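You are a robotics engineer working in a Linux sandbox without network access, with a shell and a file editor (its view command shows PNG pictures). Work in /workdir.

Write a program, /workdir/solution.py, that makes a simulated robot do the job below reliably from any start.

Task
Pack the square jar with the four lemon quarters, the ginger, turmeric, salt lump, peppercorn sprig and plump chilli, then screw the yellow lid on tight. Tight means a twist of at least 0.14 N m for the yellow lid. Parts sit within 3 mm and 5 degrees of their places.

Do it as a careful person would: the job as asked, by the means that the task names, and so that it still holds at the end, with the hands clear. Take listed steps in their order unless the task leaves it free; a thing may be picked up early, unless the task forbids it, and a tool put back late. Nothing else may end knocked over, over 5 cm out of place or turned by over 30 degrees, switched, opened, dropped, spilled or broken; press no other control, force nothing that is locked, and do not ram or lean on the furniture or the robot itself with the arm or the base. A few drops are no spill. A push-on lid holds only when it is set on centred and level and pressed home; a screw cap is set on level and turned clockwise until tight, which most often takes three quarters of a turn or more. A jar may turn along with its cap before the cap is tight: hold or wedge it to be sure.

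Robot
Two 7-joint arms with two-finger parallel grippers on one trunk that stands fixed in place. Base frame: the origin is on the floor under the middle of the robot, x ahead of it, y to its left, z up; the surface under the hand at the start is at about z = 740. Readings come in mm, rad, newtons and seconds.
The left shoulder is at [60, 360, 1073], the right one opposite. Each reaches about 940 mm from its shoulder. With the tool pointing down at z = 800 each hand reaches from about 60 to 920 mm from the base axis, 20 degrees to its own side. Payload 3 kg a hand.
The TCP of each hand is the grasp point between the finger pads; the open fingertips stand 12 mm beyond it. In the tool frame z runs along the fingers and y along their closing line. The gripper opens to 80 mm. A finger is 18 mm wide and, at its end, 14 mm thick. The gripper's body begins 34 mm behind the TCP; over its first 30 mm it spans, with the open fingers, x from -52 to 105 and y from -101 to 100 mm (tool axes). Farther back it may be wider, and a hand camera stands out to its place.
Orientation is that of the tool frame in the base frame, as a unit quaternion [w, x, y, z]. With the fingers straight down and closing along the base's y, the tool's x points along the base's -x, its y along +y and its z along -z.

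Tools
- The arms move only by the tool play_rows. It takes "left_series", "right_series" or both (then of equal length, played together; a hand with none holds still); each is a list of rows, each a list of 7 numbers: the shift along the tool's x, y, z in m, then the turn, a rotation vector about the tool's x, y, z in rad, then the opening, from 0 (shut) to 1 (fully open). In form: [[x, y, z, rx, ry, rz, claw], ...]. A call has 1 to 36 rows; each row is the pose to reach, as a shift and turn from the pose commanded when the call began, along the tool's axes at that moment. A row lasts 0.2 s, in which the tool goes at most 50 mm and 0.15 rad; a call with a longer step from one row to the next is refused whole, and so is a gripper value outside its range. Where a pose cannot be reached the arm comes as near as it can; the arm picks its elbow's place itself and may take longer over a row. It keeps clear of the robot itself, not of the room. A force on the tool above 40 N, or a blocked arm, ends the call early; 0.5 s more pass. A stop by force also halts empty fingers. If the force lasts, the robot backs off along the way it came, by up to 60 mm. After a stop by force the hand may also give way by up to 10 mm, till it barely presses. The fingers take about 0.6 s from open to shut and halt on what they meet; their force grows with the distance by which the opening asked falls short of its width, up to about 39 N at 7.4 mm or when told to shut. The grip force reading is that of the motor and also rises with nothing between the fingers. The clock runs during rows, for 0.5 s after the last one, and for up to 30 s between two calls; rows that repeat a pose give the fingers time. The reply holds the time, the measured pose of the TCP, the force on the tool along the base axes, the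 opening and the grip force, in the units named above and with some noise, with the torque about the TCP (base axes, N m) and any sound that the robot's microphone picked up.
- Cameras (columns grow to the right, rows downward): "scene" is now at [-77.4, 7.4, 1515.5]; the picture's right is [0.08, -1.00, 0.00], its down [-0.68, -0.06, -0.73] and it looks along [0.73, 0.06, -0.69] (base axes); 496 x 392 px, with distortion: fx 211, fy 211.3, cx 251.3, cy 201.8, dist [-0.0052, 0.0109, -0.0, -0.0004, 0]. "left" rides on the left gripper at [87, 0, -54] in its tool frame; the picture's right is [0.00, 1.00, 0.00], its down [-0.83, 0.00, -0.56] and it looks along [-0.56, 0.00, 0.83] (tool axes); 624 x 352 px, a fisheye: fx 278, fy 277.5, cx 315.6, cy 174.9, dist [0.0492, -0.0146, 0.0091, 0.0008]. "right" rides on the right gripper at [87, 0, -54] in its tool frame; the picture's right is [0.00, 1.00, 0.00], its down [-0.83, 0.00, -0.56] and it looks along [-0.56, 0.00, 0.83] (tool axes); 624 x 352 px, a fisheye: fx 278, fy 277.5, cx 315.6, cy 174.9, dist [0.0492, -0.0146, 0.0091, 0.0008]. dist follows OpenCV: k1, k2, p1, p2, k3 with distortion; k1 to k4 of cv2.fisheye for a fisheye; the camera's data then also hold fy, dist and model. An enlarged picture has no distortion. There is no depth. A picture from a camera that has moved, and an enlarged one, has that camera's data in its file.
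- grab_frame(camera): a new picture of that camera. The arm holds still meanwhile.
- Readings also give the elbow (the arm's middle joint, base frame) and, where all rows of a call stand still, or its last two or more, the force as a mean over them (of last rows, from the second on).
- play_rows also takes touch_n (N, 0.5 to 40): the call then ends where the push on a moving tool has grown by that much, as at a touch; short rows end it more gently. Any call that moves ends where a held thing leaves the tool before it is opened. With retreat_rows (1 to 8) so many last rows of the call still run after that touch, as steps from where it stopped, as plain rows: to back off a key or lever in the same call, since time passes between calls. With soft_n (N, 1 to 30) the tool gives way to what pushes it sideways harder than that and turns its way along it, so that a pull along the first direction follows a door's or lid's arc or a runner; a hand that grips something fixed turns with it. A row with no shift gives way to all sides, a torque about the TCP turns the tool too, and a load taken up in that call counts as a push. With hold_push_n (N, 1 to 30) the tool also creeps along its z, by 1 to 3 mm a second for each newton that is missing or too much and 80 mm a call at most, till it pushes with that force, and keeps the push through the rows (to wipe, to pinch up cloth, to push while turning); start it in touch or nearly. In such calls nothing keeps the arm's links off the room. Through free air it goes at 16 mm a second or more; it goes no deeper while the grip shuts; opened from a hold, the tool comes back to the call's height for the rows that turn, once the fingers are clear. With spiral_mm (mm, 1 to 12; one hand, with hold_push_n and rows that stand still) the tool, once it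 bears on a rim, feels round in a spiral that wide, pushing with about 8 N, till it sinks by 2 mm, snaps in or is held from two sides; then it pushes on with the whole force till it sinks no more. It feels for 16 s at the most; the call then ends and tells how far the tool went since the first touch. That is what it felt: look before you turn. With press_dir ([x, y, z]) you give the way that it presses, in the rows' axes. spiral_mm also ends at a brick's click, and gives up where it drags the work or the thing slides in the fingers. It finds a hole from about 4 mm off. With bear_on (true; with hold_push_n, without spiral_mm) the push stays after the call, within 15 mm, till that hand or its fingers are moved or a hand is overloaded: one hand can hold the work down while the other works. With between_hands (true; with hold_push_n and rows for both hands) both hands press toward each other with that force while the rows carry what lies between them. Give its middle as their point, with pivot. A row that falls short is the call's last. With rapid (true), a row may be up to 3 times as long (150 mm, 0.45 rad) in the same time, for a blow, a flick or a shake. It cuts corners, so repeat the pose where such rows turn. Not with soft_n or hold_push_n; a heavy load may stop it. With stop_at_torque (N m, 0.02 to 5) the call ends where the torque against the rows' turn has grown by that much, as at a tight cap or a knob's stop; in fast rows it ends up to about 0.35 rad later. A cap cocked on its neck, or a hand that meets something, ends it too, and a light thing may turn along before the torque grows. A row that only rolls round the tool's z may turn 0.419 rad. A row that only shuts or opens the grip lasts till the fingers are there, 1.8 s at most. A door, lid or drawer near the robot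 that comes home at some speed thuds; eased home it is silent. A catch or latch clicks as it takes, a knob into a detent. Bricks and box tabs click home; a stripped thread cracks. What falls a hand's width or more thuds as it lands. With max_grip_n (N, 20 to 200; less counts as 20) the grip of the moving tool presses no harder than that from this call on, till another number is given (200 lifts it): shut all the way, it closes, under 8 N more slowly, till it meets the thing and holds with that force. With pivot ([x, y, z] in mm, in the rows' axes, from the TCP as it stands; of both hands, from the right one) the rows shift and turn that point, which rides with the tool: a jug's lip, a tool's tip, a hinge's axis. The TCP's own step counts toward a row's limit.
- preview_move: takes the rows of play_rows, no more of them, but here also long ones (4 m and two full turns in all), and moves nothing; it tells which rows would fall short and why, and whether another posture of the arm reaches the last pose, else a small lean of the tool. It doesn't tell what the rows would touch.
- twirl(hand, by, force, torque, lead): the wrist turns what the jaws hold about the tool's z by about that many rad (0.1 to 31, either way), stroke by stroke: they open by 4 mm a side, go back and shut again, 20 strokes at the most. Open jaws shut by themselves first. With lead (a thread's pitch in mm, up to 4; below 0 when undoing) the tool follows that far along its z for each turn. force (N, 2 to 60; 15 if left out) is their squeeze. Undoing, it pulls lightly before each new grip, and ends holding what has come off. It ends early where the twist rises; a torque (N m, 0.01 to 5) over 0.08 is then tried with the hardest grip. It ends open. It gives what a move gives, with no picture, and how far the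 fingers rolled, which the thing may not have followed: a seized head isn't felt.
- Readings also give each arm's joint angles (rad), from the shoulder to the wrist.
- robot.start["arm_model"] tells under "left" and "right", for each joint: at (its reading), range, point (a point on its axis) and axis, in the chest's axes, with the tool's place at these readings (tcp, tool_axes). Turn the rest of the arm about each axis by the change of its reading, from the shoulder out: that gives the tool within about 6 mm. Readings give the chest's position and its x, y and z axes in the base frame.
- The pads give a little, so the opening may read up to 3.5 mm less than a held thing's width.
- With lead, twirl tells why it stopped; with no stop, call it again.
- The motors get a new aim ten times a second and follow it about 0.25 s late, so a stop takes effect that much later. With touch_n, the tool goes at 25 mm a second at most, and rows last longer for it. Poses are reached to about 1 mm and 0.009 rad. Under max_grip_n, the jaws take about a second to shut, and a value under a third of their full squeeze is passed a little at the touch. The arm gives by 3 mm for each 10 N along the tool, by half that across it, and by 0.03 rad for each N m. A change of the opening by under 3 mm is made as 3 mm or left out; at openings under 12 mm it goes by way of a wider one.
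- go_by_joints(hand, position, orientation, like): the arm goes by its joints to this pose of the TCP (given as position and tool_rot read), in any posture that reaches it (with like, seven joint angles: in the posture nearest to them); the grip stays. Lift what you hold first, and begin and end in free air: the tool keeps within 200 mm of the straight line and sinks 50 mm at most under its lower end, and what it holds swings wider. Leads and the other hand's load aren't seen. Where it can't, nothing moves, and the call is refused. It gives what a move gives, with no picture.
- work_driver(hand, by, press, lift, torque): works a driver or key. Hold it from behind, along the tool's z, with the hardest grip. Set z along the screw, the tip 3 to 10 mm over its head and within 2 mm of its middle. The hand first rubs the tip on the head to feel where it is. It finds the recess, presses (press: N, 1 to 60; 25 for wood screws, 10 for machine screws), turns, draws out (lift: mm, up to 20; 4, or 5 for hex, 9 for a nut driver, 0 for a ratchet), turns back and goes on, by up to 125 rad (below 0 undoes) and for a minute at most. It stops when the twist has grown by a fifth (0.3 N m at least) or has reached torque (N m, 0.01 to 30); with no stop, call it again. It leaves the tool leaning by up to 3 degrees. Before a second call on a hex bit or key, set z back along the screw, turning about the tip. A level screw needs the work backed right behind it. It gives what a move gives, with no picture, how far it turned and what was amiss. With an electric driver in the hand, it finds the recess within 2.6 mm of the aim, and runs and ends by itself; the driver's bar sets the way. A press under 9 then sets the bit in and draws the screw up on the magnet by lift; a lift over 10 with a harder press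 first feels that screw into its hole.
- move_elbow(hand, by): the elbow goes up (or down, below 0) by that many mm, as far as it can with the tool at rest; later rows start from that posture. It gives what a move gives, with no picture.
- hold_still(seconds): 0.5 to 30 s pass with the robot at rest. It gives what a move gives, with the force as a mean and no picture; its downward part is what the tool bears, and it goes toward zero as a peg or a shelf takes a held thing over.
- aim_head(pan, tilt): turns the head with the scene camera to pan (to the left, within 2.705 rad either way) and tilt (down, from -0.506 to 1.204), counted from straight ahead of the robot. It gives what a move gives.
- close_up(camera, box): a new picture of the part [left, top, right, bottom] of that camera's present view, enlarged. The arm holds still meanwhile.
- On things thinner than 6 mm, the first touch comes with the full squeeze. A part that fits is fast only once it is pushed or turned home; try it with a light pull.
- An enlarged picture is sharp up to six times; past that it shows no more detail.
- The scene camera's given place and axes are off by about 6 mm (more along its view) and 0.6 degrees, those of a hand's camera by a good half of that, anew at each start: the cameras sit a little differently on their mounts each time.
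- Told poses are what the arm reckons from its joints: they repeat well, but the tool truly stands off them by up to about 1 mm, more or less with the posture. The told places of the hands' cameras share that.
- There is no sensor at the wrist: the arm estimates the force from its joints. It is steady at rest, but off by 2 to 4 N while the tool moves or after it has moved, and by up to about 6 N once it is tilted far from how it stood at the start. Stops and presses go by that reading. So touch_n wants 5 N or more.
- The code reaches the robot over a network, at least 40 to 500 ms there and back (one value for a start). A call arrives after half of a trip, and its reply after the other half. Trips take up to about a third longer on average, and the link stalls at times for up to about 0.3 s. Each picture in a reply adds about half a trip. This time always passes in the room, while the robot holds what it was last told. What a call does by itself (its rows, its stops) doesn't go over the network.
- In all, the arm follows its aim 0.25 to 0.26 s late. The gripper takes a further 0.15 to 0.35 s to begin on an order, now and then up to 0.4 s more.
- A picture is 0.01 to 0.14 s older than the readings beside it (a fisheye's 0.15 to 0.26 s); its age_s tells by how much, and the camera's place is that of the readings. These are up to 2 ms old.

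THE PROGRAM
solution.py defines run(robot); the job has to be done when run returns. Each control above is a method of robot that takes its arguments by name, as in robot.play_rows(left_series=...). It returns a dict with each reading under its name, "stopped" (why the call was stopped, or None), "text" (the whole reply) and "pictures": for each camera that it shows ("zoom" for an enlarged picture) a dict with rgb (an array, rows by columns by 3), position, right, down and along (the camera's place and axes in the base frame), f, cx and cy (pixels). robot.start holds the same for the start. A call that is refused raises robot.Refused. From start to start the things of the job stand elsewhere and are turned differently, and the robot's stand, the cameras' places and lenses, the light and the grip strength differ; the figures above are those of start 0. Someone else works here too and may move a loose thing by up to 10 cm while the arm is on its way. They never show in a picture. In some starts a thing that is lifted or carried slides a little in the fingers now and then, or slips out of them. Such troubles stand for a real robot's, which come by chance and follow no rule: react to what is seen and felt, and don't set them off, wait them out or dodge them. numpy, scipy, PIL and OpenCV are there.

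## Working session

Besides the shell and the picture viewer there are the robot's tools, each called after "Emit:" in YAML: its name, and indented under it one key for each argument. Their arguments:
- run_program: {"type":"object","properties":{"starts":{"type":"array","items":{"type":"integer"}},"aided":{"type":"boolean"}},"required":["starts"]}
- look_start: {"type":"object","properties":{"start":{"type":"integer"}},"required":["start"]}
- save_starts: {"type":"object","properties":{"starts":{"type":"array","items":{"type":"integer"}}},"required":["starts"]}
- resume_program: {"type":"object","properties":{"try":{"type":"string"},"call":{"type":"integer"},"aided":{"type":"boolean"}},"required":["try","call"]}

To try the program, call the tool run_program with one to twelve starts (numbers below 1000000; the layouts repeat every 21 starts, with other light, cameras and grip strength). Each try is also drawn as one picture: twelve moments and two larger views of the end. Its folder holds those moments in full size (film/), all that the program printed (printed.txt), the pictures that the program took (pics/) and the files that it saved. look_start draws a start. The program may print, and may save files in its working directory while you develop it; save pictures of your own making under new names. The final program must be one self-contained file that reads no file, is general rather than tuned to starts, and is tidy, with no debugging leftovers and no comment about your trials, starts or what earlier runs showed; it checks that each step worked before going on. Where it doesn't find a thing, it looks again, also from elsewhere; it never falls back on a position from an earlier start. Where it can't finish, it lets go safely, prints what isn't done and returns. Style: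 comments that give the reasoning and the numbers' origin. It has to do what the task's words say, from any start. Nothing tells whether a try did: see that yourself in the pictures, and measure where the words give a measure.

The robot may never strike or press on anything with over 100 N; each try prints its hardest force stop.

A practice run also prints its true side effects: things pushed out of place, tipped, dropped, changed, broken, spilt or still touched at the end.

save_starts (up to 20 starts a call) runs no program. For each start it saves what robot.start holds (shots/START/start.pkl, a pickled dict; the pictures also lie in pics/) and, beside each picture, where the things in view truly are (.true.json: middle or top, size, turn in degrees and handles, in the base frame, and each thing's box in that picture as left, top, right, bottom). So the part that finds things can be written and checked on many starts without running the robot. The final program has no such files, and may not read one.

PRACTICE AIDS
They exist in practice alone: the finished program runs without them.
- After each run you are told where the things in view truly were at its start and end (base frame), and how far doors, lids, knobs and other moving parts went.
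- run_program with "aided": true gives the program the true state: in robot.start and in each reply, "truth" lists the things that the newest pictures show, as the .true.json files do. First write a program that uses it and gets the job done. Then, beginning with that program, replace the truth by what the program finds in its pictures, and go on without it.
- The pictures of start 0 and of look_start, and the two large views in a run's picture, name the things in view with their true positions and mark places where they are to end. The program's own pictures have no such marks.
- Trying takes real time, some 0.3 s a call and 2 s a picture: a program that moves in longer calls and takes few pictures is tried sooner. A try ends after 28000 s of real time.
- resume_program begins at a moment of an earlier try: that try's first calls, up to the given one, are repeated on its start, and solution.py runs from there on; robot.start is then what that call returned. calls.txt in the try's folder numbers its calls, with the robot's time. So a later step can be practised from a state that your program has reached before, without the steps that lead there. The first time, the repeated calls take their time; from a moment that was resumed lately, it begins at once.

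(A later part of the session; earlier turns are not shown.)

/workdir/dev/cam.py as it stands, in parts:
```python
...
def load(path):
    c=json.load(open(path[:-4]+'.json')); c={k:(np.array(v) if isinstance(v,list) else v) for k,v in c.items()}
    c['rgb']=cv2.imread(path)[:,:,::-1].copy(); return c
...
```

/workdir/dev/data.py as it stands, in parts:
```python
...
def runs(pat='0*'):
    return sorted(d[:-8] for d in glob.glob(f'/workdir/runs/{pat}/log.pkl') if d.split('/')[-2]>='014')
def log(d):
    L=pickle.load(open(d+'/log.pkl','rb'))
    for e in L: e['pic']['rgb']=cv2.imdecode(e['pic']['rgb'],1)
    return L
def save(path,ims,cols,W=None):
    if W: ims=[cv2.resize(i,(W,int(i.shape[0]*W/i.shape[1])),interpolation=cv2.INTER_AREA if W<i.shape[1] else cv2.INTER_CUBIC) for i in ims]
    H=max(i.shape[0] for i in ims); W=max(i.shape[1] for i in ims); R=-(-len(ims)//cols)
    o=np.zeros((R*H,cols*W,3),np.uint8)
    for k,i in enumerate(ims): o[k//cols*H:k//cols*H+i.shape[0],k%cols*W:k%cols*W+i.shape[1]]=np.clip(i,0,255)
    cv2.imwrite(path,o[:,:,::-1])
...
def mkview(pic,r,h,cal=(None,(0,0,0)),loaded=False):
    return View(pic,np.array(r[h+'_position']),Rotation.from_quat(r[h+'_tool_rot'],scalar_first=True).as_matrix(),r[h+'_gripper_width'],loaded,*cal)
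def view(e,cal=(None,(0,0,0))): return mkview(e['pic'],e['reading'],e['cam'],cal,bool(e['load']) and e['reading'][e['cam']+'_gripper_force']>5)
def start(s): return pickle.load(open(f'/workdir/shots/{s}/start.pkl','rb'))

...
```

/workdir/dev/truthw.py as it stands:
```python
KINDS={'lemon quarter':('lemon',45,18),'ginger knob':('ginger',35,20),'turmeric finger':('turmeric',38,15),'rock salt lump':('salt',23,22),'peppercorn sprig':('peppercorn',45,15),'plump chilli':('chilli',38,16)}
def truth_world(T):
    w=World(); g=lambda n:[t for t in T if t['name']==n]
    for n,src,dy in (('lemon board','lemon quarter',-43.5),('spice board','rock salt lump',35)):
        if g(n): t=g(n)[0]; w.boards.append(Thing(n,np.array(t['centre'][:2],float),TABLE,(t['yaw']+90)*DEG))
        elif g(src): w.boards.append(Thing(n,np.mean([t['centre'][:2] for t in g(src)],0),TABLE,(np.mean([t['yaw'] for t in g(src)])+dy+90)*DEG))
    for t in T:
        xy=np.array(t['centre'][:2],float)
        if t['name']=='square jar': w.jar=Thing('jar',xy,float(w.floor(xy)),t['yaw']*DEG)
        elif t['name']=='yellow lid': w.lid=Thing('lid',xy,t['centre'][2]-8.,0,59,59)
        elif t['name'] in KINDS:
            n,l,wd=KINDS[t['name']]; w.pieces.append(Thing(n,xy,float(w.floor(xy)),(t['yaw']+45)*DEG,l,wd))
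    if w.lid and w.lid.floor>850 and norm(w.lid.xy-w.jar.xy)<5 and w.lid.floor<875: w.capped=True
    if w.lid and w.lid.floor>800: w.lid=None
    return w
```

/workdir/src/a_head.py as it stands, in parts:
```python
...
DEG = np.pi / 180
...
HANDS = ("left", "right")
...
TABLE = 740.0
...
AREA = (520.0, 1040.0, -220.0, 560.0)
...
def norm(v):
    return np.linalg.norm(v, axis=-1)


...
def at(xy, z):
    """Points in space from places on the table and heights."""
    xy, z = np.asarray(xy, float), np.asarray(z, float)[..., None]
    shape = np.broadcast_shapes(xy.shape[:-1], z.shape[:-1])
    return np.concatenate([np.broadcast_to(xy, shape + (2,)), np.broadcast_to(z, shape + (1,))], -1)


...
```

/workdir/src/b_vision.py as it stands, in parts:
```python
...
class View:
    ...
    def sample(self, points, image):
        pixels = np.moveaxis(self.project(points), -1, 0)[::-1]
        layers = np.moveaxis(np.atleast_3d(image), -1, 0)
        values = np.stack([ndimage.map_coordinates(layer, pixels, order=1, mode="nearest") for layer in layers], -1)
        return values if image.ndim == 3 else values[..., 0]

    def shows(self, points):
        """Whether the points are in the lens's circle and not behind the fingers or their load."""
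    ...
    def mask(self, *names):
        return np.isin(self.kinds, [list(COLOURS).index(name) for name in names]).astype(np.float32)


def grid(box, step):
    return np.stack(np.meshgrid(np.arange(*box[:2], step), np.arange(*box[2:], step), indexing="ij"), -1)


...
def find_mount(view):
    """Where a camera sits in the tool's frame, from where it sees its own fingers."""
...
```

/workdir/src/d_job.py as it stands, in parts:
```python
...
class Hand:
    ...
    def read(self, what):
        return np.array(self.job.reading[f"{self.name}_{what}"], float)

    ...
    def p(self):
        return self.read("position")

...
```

```bash
cd /workdir && head -32 runs/026_start36/out.txt | grep -v GRIP | cut -c1-210; echo; head -20 runs/026_start31/out.txt | grep -v GRIP | cut -c1-210
cat > /tmp/gh.py <<'E'
exec(open('/workdir/dev/data.py').read())
ims=[]
for d,idx in (('026_start36',(6,7,8)),('026_start31',(6,7,8)),('026_start30',(6,7,8))):
    L=log('/workdir/runs/'+d)
    for n in idx: ims.append(L[n]['pic']['rgb'])
save('/tmp/gh.png',ims,3,560)
E
python /tmp/gh.py
```

```text
F 30
       calibrate (array([ 87.5,  -0.6, -59.2]), array([0.2, 0.2, 0.1])) (array([ 86.6,  -3.7, -53.1]), array([0. , 0.3, 0. ]))
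       survey #12  jar 1.3/0 | lid 1.5 | tur 2.3 | chi 0.8 | pep 0.3 | lem 3.2 | gin 2.5 | sal 1.5 | lem 2.9 | lem 5.8 | lem 5.3 boards ['0.08', '0.74'] jar 0.41
Trying again: no grip reaches the lemon
       survey #14  jar 1.8/0 | lid 4.7 | tur 2.1 | gin 3.1 | lem 3.4 | sal 3.5 | chi 3.4 | pep 1.6 | lem 7.0 | lem 7.7 | lem 6.9 boards ['0.07', '0.72'] jar 0.48
[86] #14 fetch lemon [743.7 355.2] left facing -357 lean 30 cost 0.0
       confirm lem 3.5 doubt 0.51 
   [110] play_rows ['slide', 'lower', 'fetch'] stopped in row 1 (left hand): the force on the tool changed by as much as was asked; the commanded pose now lies on the row's line, as far along as the tool got []
Trying again: the left hand touched something
       survey #17  jar 1.4/0 | lid 1.3 | tur 1.5 | lem 3.7 | gin 3.5 | sal 3.7 | chi 2.6 | lem 7.2 | pep 0.6 | lem 7.7 | lem 7.7 boards ['0.07'] jar 0.50
[126] #17 fetch lemon [751.6 273.6] left facing -338 lean 30 cost 0.3
       confirm lem 4.8 doubt 0.64 
   [150] play_rows ['slide', 'lower', 'fetch'] stopped in row 2 (left hand): the force on the tool changed by as much as was asked; the commanded pose now lies on the row's line, as far along as the tool got []
Trying again: the left hand touched something
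       survey #20  jar 1.4/0 | lid 1.5 | tur 1.8 | lem 3.5 | gin 3.1 | sal 3.3 | chi 2.8 | pep 1.0 | lem 7.0 | lem 7.4 | lem 3.3 boards ['0.08', '0.72'] jar 0.47
[165] #20 fetch lemon [746.1 274. ] left facing -339 lean 30 cost 0.3
       confirm lem 2.7 doubt 0.61 
       fetch width 15.4 15.4
       confirm jar 1.0/12 doubt 0.38 
       survey #24  jar 1.0/0 | lid 1.0 | tur 0.9 | gin 3.9 | sal 4.2 | chi 2.6 | lem 7.4 | pep 1.1 | lem 7.4 | lem 3.4 boards ['0.07', '0.73'] jar 0.51
Trying again: no grip reaches the lemon
       survey #26  jar 1.4/0 | lid 1.2 | tur 1.7 | gin 3.6 | sal 3.6 | chi 2.4 | pep 0.9 | lem 7.3 | lem 7.5 | lem 7.1 boards ['0.07'] jar 0.48
[217] #26 fetch lemon [840.6 371.9] left facing -343 lean 30 cost 0.1
       confirm lem 7.5 doubt 0.90 BELIEVED
   [241] play_rows ['slide', 'lower', 'fetch'] stopped in row 1 (left hand): the force on the tool changed by as much as was asked; the commanded pose now lies on the row's line, as far along as the tool got []
Trying again: the left hand touched something
       survey #29  jar 1.6/0 | lid 1.1 | tur 2.1 | gin 3.4 | sal 3.4 | lem 3.5 | chi 3.6 | pep 1.9 | lem 3.3 | lem 3.2 boards ['0.07', '0.28'] jar 0.48
[256] #29 fetch lemon [832.4 369.1] left facing -344 lean 30 cost 0.0
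       confirm lem 3.2 doubt 0.52 
       fetch width 14.5 14.3

F 23
       calibrate (array([ 87.9,   2.5, -49.8]), array([-0.4, -0.1, -0.3])) (array([ 88.5,   0. , -54.5]), array([-0.3,  0. , -0.2]))
       survey #8  jar 0.8/-2 | lid 0.5 | chi 2.1 | lem 3.7 | pep 1.6 | tur 2.3 | gin 2.2 | lem 5.1 | sal 1.5 | lem 3.6 | lem 4.4 boards ['0.13', '0.05'] jar 0.53
[43] #8 fetch lemon [749.2 253.6] left facing -158 lean 30 cost 1.2
Trying again: the lemon is no longer there
       survey #11  jar 1.9/-2 | lid 0.7 | gin 2.0 | tur 2.8 | sal 1.9 | lem 4.8 | chi 3.4 | pep 2.6 | lem 4.9 | lem 6.7 | lem 5.9 boards ['0.15', '0.08'] jar 0.47
[79] #11 fetch lemon [746.2 252.8] left facing -8 lean 30 cost 0.8
       confirm lem 6.4 doubt 2.44 
       fetch width 13.7 12.2
       confirm jar 1.3/-11 doubt 0.44 
       survey #15  jar 2.1/-2 | lid 0.3 | gin 1.8 | tur 2.5 | sal 2.3 | pep 1.5 | chi 2.7 | lem 5.0 | lem 7.5 | lem 6.3 boards ['0.14', '0.08'] jar 0.46
[128] #15 fetch lemon [764. 331.] left facing -3 lean 30 cost 0.5
       confirm lem 2.8 doubt 0.30 
       fetch width 14.7 14.5
       confirm jar 2.0/-11 doubt 0.44 
       survey #19  jar 2.3/-2 | lid 0.5 | gin 1.8 | tur 2.1 | sal 2.6 | pep 2.0 | chi 2.3 | lem 6.5 | lem 5.9 boards ['0.11', '0.07'] jar 0.46
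[176] #19 fetch lemon [843.3 242.6] left facing -23 lean 30 cost 1.3
Trying again: the lemon is no longer there
```

View /tmp/gh.png

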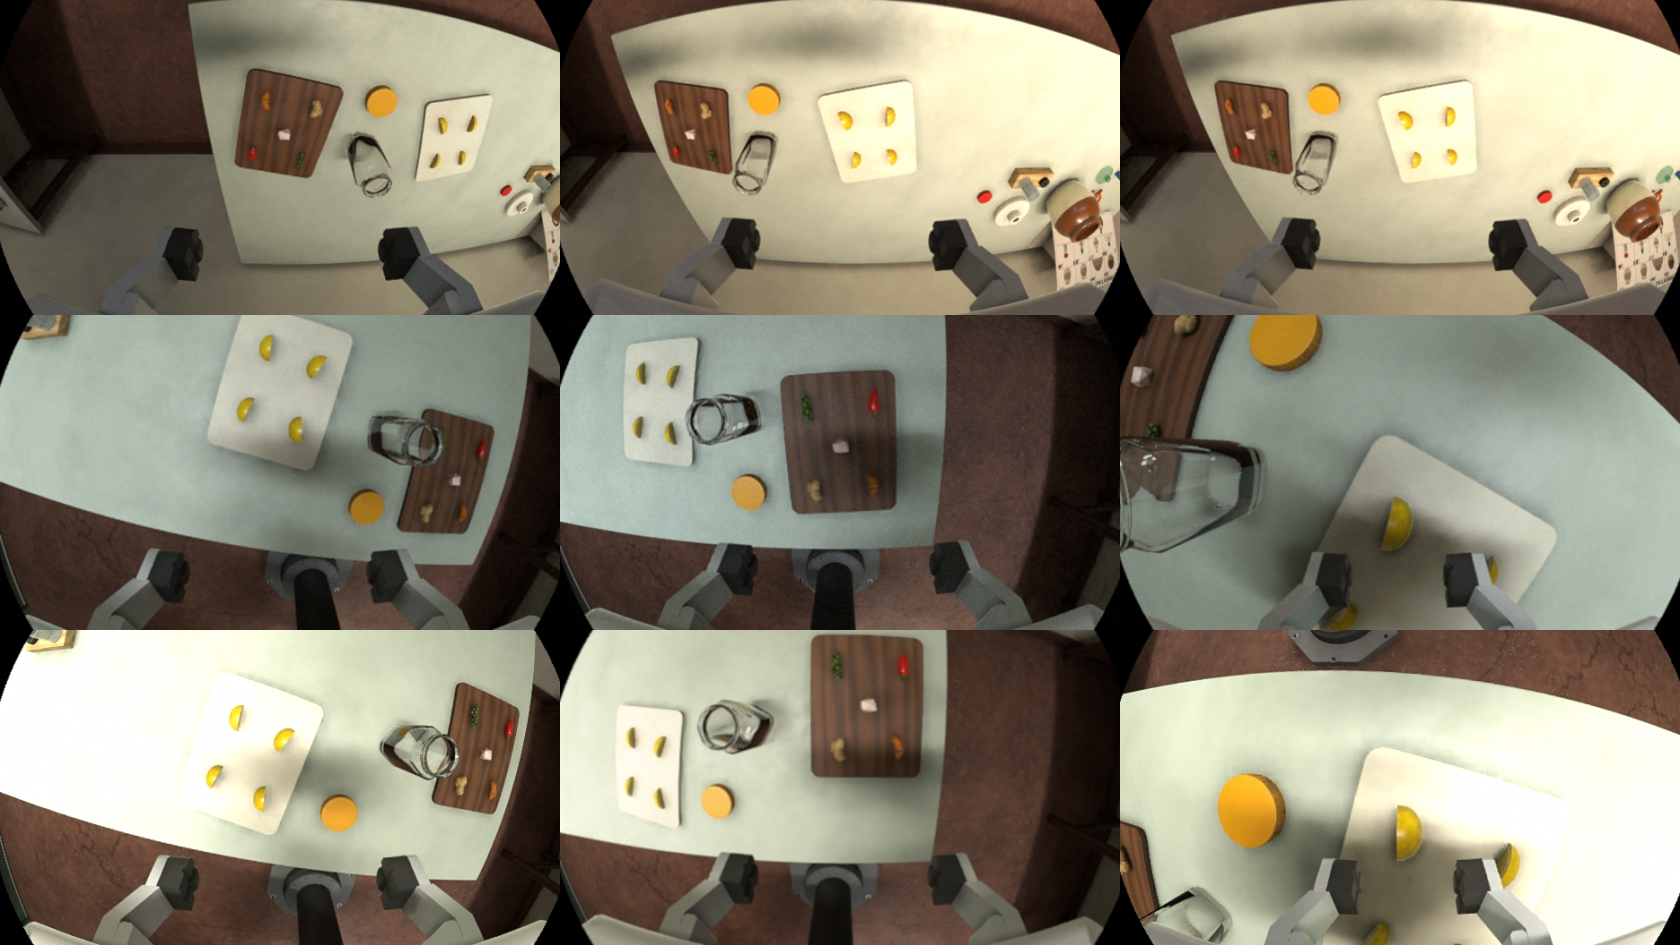

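Emit:
save_starts:
  starts: [1000,1001,1002,1003,1004,1005,1006,1007,1008,1009,1010,1011,1012,1013,1014,1015,1016,1017,1018,1019]

```text
shots/1000: start.pkl, pics/000_scene.true.json, pics/000_right.true.json, pics/000_left.true.json
shots/1001: start.pkl, pics/000_scene.true.json, pics/000_right.true.json, pics/000_left.true.json
shots/1002: start.pkl, pics/000_scene.true.json, pics/000_right.true.json, pics/000_left.true.json
shots/1003: start.pkl, pics/000_scene.true.json, pics/000_right.true.json, pics/000_left.true.json
shots/1004: start.pkl, pics/000_scene.true.json, pics/000_right.true.json, pics/000_left.true.json
shots/1005: start.pkl, pics/000_scene.true.json, pics/000_right.true.json, pics/000_left.true.json
shots/1006: start.pkl, pics/000_scene.true.json, pics/000_right.true.json, pics/000_left.true.json
shots/1007: start.pkl, pics/000_scene.true.json, pics/000_right.true.json, pics/000_left.true.json
shots/1008: start.pkl, pics/000_scene.true.json, pics/000_right.true.json, pics/000_left.true.json
shots/1009: start.pkl, pics/000_scene.true.json, pics/000_right.true.json, pics/000_left.true.json
shots/1010: start.pkl, pics/000_scene.true.json, pics/000_right.true.json, pics/000_left.true.json
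shots/1011: start.pkl, pics/000_scene.true.json, pics/000_right.true.json, pics/000_left.true.json
shots/1012: start.pkl, pics/000_scene.true.json, pics/000_right.true.json, pics/000_left.true.json
shots/1013: start.pkl, pics/000_scene.true.json, pics/000_right.true.json, pics/000_left.true.json
shots/1014: start.pkl, pics/000_scene.true.json, pics/000_right.true.json, pics/000_left.true.json
shots/1015: start.pkl, pics/000_scene.true.json, pics/000_right.true.json, pics/000_left.true.json
shots/1016: start.pkl, pics/000_scene.true.json, pics/000_right.true.json, pics/000_left.true.json
shots/1017: start.pkl, pics/000_scene.true.json, pics/000_right.true.json, pics/000_left.true.json
shots/1018: start.pkl, pics/000_scene.true.json, pics/000_right.true.json, pics/000_left.true.json
shots/1019: start.pkl, pics/000_scene.true.json, pics/000_right.true.json, pics/000_left.true.json
```

```bash
cd /workdir; cat dev/truthw.py; ls shots | tr '\n' ' '; ls shots/1000 shots/1000/pics; ls dev
```

```text
KINDS={'lemon quarter':('lemon',45,18),'ginger knob':('ginger',35,20),'turmeric finger':('turmeric',38,15),'rock salt lump':('salt',23,22),'peppercorn sprig':('peppercorn',45,15),'plump chilli':('chilli',38,16)}
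def truth_world(T):
    w=World(); g=lambda n:[t for t in T if t['name']==n]
    for n,src,dy in (('lemon board','lemon quarter',-43.5),('spice board','rock salt lump',35)):
        if g(n): t=g(n)[0]; w.boards.append(Thing(n,np.array(t['centre'][:2],float),TABLE,(t['yaw']+90)*DEG))
        elif g(src): w.boards.append(Thing(n,np.mean([t['centre'][:2] for t in g(src)],0),TABLE,(np.mean([t['yaw'] for t in g(src)])+dy+90)*DEG))
    for t in T:
        xy=np.array(t['centre'][:2],float)
        if t['name']=='square jar': w.jar=Thing('jar',xy,float(w.floor(xy)),t['yaw']*DEG)
        elif t['name']=='yellow lid': w.lid=Thing('lid',xy,t['centre'][2]-8.,0,59,59)
        elif t['name'] in KINDS:
            n,l,wd=KINDS[t['name']]; w.pieces.append(Thing(n,xy,float(w.floor(xy)),(t['yaw']+45)*DEG,l,wd))
    if w.lid and w.lid.floor>850 and norm(w.lid.xy-w.jar.xy)<5 and w.lid.floor<875: w.capped=True
    if w.lid and w.lid.floor>800: w.lid=None
    return w
0 1 10 1000 1001 1002 1003 1004 1005 1006 1007 1008 1009 1010 1011 1012 1013 1014 1015 1016 1017 1018 1019 11 12 13 14 15 16 17 18 19 2 20 21 22 3 4 42 5 6 7 8 9 shots/1000:
pics
start.pkl

shots/1000/pics:
000_left.json
000_left.png
000_left.true.json
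000_right.json
000_right.png
000_right.true.json
000_scene.json
000_scene.png
000_scene.true.json
aid.py
ba.py
base.py
build.sh
cam.py
col.py
data.py
e1.py
ex.py
kin.py
lay.py
model.py
mont.py
raw.py
rimset.py
t.py
t2.py
t3.py
truthw.py
v1.py
v10.py
v11.py
v12.py
v2.py
v3.py
v3h.py
v4.py
v5.py
v6.py
v7.py
v8.py
v9.py
```

Emit:
save_starts:
  starts: [1020,1021,1022,1023,1024,1025,1026,1027,1028,1029,1030,1031,1032,1033,1034,1035,1036,1037,1038,1039]

```text
shots/1020: start.pkl, pics/000_scene.true.json, pics/000_right.true.json, pics/000_left.true.json
shots/1021: start.pkl, pics/000_scene.true.json, pics/000_right.true.json, pics/000_left.true.json
shots/1022: start.pkl, pics/000_scene.true.json, pics/000_right.true.json, pics/000_left.true.json
shots/1023: start.pkl, pics/000_scene.true.json, pics/000_right.true.json, pics/000_left.true.json
shots/1024: start.pkl, pics/000_scene.true.json, pics/000_right.true.json, pics/000_left.true.json
shots/1025: start.pkl, pics/000_scene.true.json, pics/000_right.true.json, pics/000_left.true.json
shots/1026: start.pkl, pics/000_scene.true.json, pics/000_right.true.json, pics/000_left.true.json
shots/1027: start.pkl, pics/000_scene.true.json, pics/000_right.true.json, pics/000_left.true.json
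shots/1028: start.pkl, pics/000_scene.true.json, pics/000_right.true.json, pics/000_left.true.json
shots/1029: start.pkl, pics/000_scene.true.json, pics/000_right.true.json, pics/000_left.true.json
shots/1030: start.pkl, pics/000_scene.true.json, pics/000_right.true.json, pics/000_left.true.json
shots/1031: start.pkl, pics/000_scene.true.json, pics/000_right.true.json, pics/000_left.true.json
shots/1032: start.pkl, pics/000_scene.true.json, pics/000_right.true.json, pics/000_left.true.json
shots/1033: start.pkl, pics/000_scene.true.json, pics/000_right.true.json, pics/000_left.true.json
shots/1034: start.pkl, pics/000_scene.true.json, pics/000_right.true.json, pics/000_left.true.json
shots/1035: start.pkl, pics/000_scene.true.json, pics/000_right.true.json, pics/000_left.true.json
shots/1036: start.pkl, pics/000_scene.true.json, pics/000_right.true.json, pics/000_left.true.json
shots/1037: start.pkl, pics/000_scene.true.json, pics/000_right.true.json, pics/000_left.true.json
shots/1038: start.pkl, pics/000_scene.true.json, pics/000_right.true.json, pics/000_left.true.json
shots/1039: start.pkl, pics/000_scene.true.json, pics/000_right.true.json, pics/000_left.true.json
```

Emit:
save_starts:
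  starts: [1040,1041,1042,1043,1044,1045,1046,1047,1048,1049,1050,1051,1052,1053,1054,1055,1056,1057,1058,1059]

```text
shots/1040: start.pkl, pics/000_scene.true.json, pics/000_right.true.json, pics/000_left.true.json
shots/1041: start.pkl, pics/000_scene.true.json, pics/000_right.true.json, pics/000_left.true.json
shots/1042: start.pkl, pics/000_scene.true.json, pics/000_right.true.json, pics/000_left.true.json
shots/1043: start.pkl, pics/000_scene.true.json, pics/000_right.true.json, pics/000_left.true.json
shots/1044: start.pkl, pics/000_scene.true.json, pics/000_right.true.json, pics/000_left.true.json
shots/1045: start.pkl, pics/000_scene.true.json, pics/000_right.true.json, pics/000_left.true.json
shots/1046: start.pkl, pics/000_scene.true.json, pics/000_right.true.json, pics/000_left.true.json
shots/1047: start.pkl, pics/000_scene.true.json, pics/000_right.true.json, pics/000_left.true.json
shots/1048: start.pkl, pics/000_scene.true.json, pics/000_right.true.json, pics/000_left.true.json
shots/1049: start.pkl, pics/000_scene.true.json, pics/000_right.true.json, pics/000_left.true.json
shots/1050: start.pkl, pics/000_scene.true.json, pics/000_right.true.json, pics/000_left.true.json
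shots/1051: start.pkl, pics/000_scene.true.json, pics/000_right.true.json, pics/000_left.true.json
shots/1052: start.pkl, pics/000_scene.true.json, pics/000_right.true.json, pics/000_left.true.json
shots/1053: start.pkl, pics/000_scene.true.json, pics/000_right.true.json, pics/000_left.true.json
shots/1054: start.pkl, pics/000_scene.true.json, pics/000_right.true.json, pics/000_left.true.json
shots/1055: start.pkl, pics/000_scene.true.json, pics/000_right.true.json, pics/000_left.true.json
shots/1056: start.pkl, pics/000_scene.true.json, pics/000_right.true.json, pics/000_left.true.json
shots/1057: start.pkl, pics/000_scene.true.json, pics/000_right.true.json, pics/000_left.true.json
shots/1058: start.pkl, pics/000_scene.true.json, pics/000_right.true.json, pics/000_left.true.json
shots/1059: start.pkl, pics/000_scene.true.json, pics/000_right.true.json, pics/000_left.true.json
```

Emit:
save_starts:
  starts: [1060,1061,1062,1063,1064,1065,1066,1067,1068,1069,1070,1071,1072,1073,1074,1075,1076,1077,1078,1079]

```text
shots/1060: start.pkl, pics/000_scene.true.json, pics/000_right.true.json, pics/000_left.true.json
shots/1061: start.pkl, pics/000_scene.true.json, pics/000_right.true.json, pics/000_left.true.json
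shots/1062: start.pkl, pics/000_scene.true.json, pics/000_right.true.json, pics/000_left.true.json
shots/1063: start.pkl, pics/000_scene.true.json, pics/000_right.true.json, pics/000_left.true.json
shots/1064: start.pkl, pics/000_scene.true.json, pics/000_right.true.json, pics/000_left.true.json
shots/1065: start.pkl, pics/000_scene.true.json, pics/000_right.true.json, pics/000_left.true.json
shots/1066: start.pkl, pics/000_scene.true.json, pics/000_right.true.json, pics/000_left.true.json
shots/1067: start.pkl, pics/000_scene.true.json, pics/000_right.true.json, pics/000_left.true.json
shots/1068: start.pkl, pics/000_scene.true.json, pics/000_right.true.json, pics/000_left.true.json
shots/1069: start.pkl, pics/000_scene.true.json, pics/000_right.true.json, pics/000_left.true.json
shots/1070: start.pkl, pics/000_scene.true.json, pics/000_right.true.json, pics/000_left.true.json
shots/1071: start.pkl, pics/000_scene.true.json, pics/000_right.true.json, pics/000_left.true.json
shots/1072: start.pkl, pics/000_scene.true.json, pics/000_right.true.json, pics/000_left.true.json
shots/1073: start.pkl, pics/000_scene.true.json, pics/000_right.true.json, pics/000_left.true.json
shots/1074: start.pkl, pics/000_scene.true.json, pics/000_right.true.json, pics/000_left.true.json
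shots/1075: start.pkl, pics/000_scene.true.json, pics/000_right.true.json, pics/000_left.true.json
shots/1076: start.pkl, pics/000_scene.true.json, pics/000_right.true.json, pics/000_left.true.json
shots/1077: start.pkl, pics/000_scene.true.json, pics/000_right.true.json, pics/000_left.true.json
shots/1078: start.pkl, pics/000_scene.true.json, pics/000_right.true.json, pics/000_left.true.json
shots/1079: start.pkl, pics/000_scene.true.json, pics/000_right.true.json, pics/000_left.true.json
```

Emit:
save_starts:
  starts: [1080,1081,1082,1083,1084,1085,1086,1087,1088,1089,1090,1091,1092,1093,1094,1095,1096,1097,1098,1099]

```text
shots/1080: start.pkl, pics/000_scene.true.json, pics/000_right.true.json, pics/000_left.true.json
shots/1081: start.pkl, pics/000_scene.true.json, pics/000_right.true.json, pics/000_left.true.json
shots/1082: start.pkl, pics/000_scene.true.json, pics/000_right.true.json, pics/000_left.true.json
shots/1083: start.pkl, pics/000_scene.true.json, pics/000_right.true.json, pics/000_left.true.json
shots/1084: start.pkl, pics/000_scene.true.json, pics/000_right.true.json, pics/000_left.true.json
shots/1085: start.pkl, pics/000_scene.true.json, pics/000_right.true.json, pics/000_left.true.json
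shots/1086: start.pkl, pics/000_scene.true.json, pics/000_right.true.json, pics/000_left.true.json
shots/1087: start.pkl, pics/000_scene.true.json, pics/000_right.true.json, pics/000_left.true.json
shots/1088: start.pkl, pics/000_scene.true.json, pics/000_right.true.json, pics/000_left.true.json
shots/1089: start.pkl, pics/000_scene.true.json, pics/000_right.true.json, pics/000_left.true.json
shots/1090: start.pkl, pics/000_scene.true.json, pics/000_right.true.json, pics/000_left.true.json
shots/1091: start.pkl, pics/000_scene.true.json, pics/000_right.true.json, pics/000_left.true.json
shots/1092: start.pkl, pics/000_scene.true.json, pics/000_right.true.json, pics/000_left.true.json
shots/1093: start.pkl, pics/000_scene.true.json, pics/000_right.true.json, pics/000_left.true.json
shots/1094: start.pkl, pics/000_scene.true.json, pics/000_right.true.json, pics/000_left.true.json
shots/1095: start.pkl, pics/000_scene.true.json, pics/000_right.true.json, pics/000_left.true.json
shots/1096: start.pkl, pics/000_scene.true.json, pics/000_right.true.json, pics/000_left.true.json
shots/1097: start.pkl, pics/000_scene.true.json, pics/000_right.true.json, pics/000_left.true.json
shots/1098: start.pkl, pics/000_scene.true.json, pics/000_right.true.json, pics/000_left.true.json
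shots/1099: start.pkl, pics/000_scene.true.json, pics/000_right.true.json, pics/000_left.true.json
```

```bash
cd /workdir && cat > /tmp/gh.py <<'E'
exec(open('/workdir/dev/data.py').read())
R=[]
for s in range(1000,1100):
    S=start(s)
    for h in HANDS:
        v=mkview(S['pictures'][h],S,h); pts=at(grid(AREA,8),TABLE); c=v.sample(pts[v.shows(pts)],v.picture['rgb'].astype(np.float32))
        R.append((np.median(c.mean(1)),(c.max(1)>252).mean(),(c.min(1)>250).mean(),s,h,v.picture['rgb']))
R.sort(key=lambda r:r[0])
print(np.percentile([r[0] for r in R],[0,5,25,50,75,95,100]),np.percentile([r[1] for r in R],[50,75,90,95,100]))
sel=R[:4]+R[-8:]
print([r[1:5] for r in sel])
save('/tmp/gh.png',[r[5] for r in sel],4,440)
E
python /tmp/gh.py
```

```text
[126.88 145.47 159.75 173.24 188.21 210.67 254.71] [0.   0.05 0.13 0.24 0.81]
[(np.float64(0.0), np.float64(0.0), 1015, 'right'), (np.float64(0.0), np.float64(0.0), 1090, 'left'), (np.float64(0.0), np.float64(0.0), 1090, 'right'), (np.float64(0.0), np.float64(0.0), 1013, 'right'), (np.float64(0.24270894499902135), np.float64(0.010178117048346057), 1045, 'left'), (np.float64(0.20201635914019403), np.float64(0.15198782575613468), 1000, 'right'), (np.float64(0.3913974309069677), np.float64(0.19034643830284156), 1010, 'right'), (np.float64(0.35967836830751126), np.float64(0.22200431457148462), 1089, 'right'), (np.float64(0.3160498038546819), np.float64(0.1794303257717892), 1008, 'right'), (np.float64(0.4092312692995287), np.float64(0.24914675767918087), 1020, 'left'), (np.float64(0.37045742180437535), np.float64(0.25311878502983187), 1016, 'left'), (np.float64(0.8053621169916435), np.float64(0.7543523676880223), 1007, 'right')]
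```

View /tmp/gh.png

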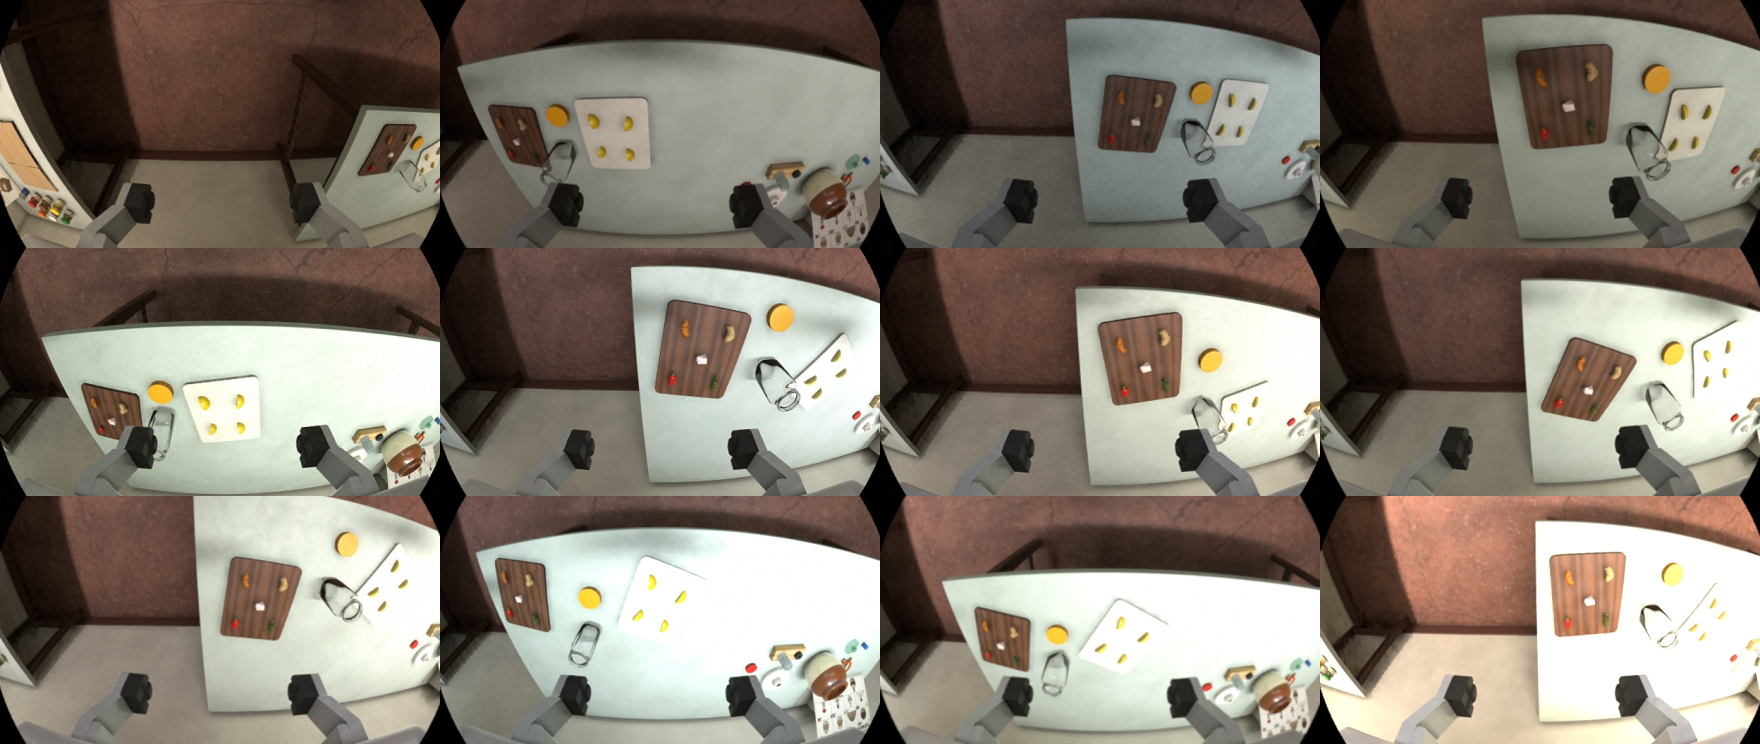

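```bash
cd /workdir && cat > dev/scenes.py <<'E'
# scenes(): (label, [views], truth list) for survey sets of runs and for start pictures
exec(open('/workdir/dev/data.py').read())
import json,os
from multiprocessing import Pool
def start_scene(s):
    S=start(s); f=f'/workdir/shots/{s}/mount.pkl'
    if not os.path.exists(f): pickle.dump({h:find_mount(mkview(S['pictures'][h],S,h)) for h in HANDS},open(f,'wb'))
    M=pickle.load(open(f,'rb')); T=[]
    for c in ('scene','left','right'):
        J=json.load(open(f'/workdir/shots/{s}/pics/000_{c}.true.json')); J=J if isinstance(J,list) else J['things']
        T+=[t for t in J if not any(o['name']==t['name'] and norm(np.subtract(o['centre'],t['centre']))<6 for o in T)]
    return [mkview(S['pictures'][h],S,h,(M[h],(0,0,0))) for h in HANDS],T
def merged(es):
    T=[]
    for e in es: T+=[t for t in e['truth'] or [] if not any(o['name']==t['name'] and norm(np.subtract(o['centre'],t['centre']))<6 for o in T)]
    return T
def run_scenes(d):
    L=log(d); out=[]; cur=[]; B={}
    for e in L:
        for t in e['truth'] or []:
            if 'board' in t['name']: B[t['name']]=t
    if 'lemon board' not in B or 'spice board' not in B:
        w=truth_world(merged(L[:8]))
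        for b in w.boards: B.setdefault(b.name,dict(name=b.name,centre=[*b.xy,745],yaw=b.angle/DEG-90))
    for i,e in enumerate(L+[None]):
        if e and 'survey' in e['tags'] and len(cur)<4 and not(len(cur)==2 and e['station']=='front'): cur.append(e); continue
        if cur: out.append((i,[view(x,x['cal']) for x in cur],[t for t in merged(cur) if 'board' not in t['name']]+list(B.values())))
        cur=[e] if e and 'survey' in e['tags'] else []
    return L,B,out
RUNS=[d for d in runs() if d.split('/')[-1]>='016' and os.path.getsize(d+'/log.pkl')>2e6]
STARTS=list(range(1000,1100))
def pmap(f,xs):
    with Pool(2) as p: return p.map(f,xs,1)
E
cat > /tmp/b0.py <<'E'
exec(open('/workdir/dev/scenes.py').read())
vs,T=start_scene(1007); print([t['name'] for t in T])
ims=[]
L,B,S=run_scenes('/workdir/runs/026_start36')
for views in (S[0][1],vs,start_scene(1020)[0]):
  for v in views:
    cells=grid(AREA,2); pts=at(cells,750)
    ims.append(v.sample(pts,v.picture['rgb'].astype(np.float32)))
    ims.append(np.dstack([128+60*v.sample(pts, v.mask("pale", "salt") * (v.tints @ [4, 0, 1]) / 0.2)]*3))
save('/tmp/gh.png',ims,4)
E
python /tmp/b0.py
```

```text
['square jar', 'lemon quarter', 'lemon quarter', 'lemon quarter', 'lemon quarter', 'ginger knob', 'turmeric finger', 'rock salt lump', 'peppercorn sprig', 'plump chilli', 'yellow lid', 'spice board', 'lemon board']
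```

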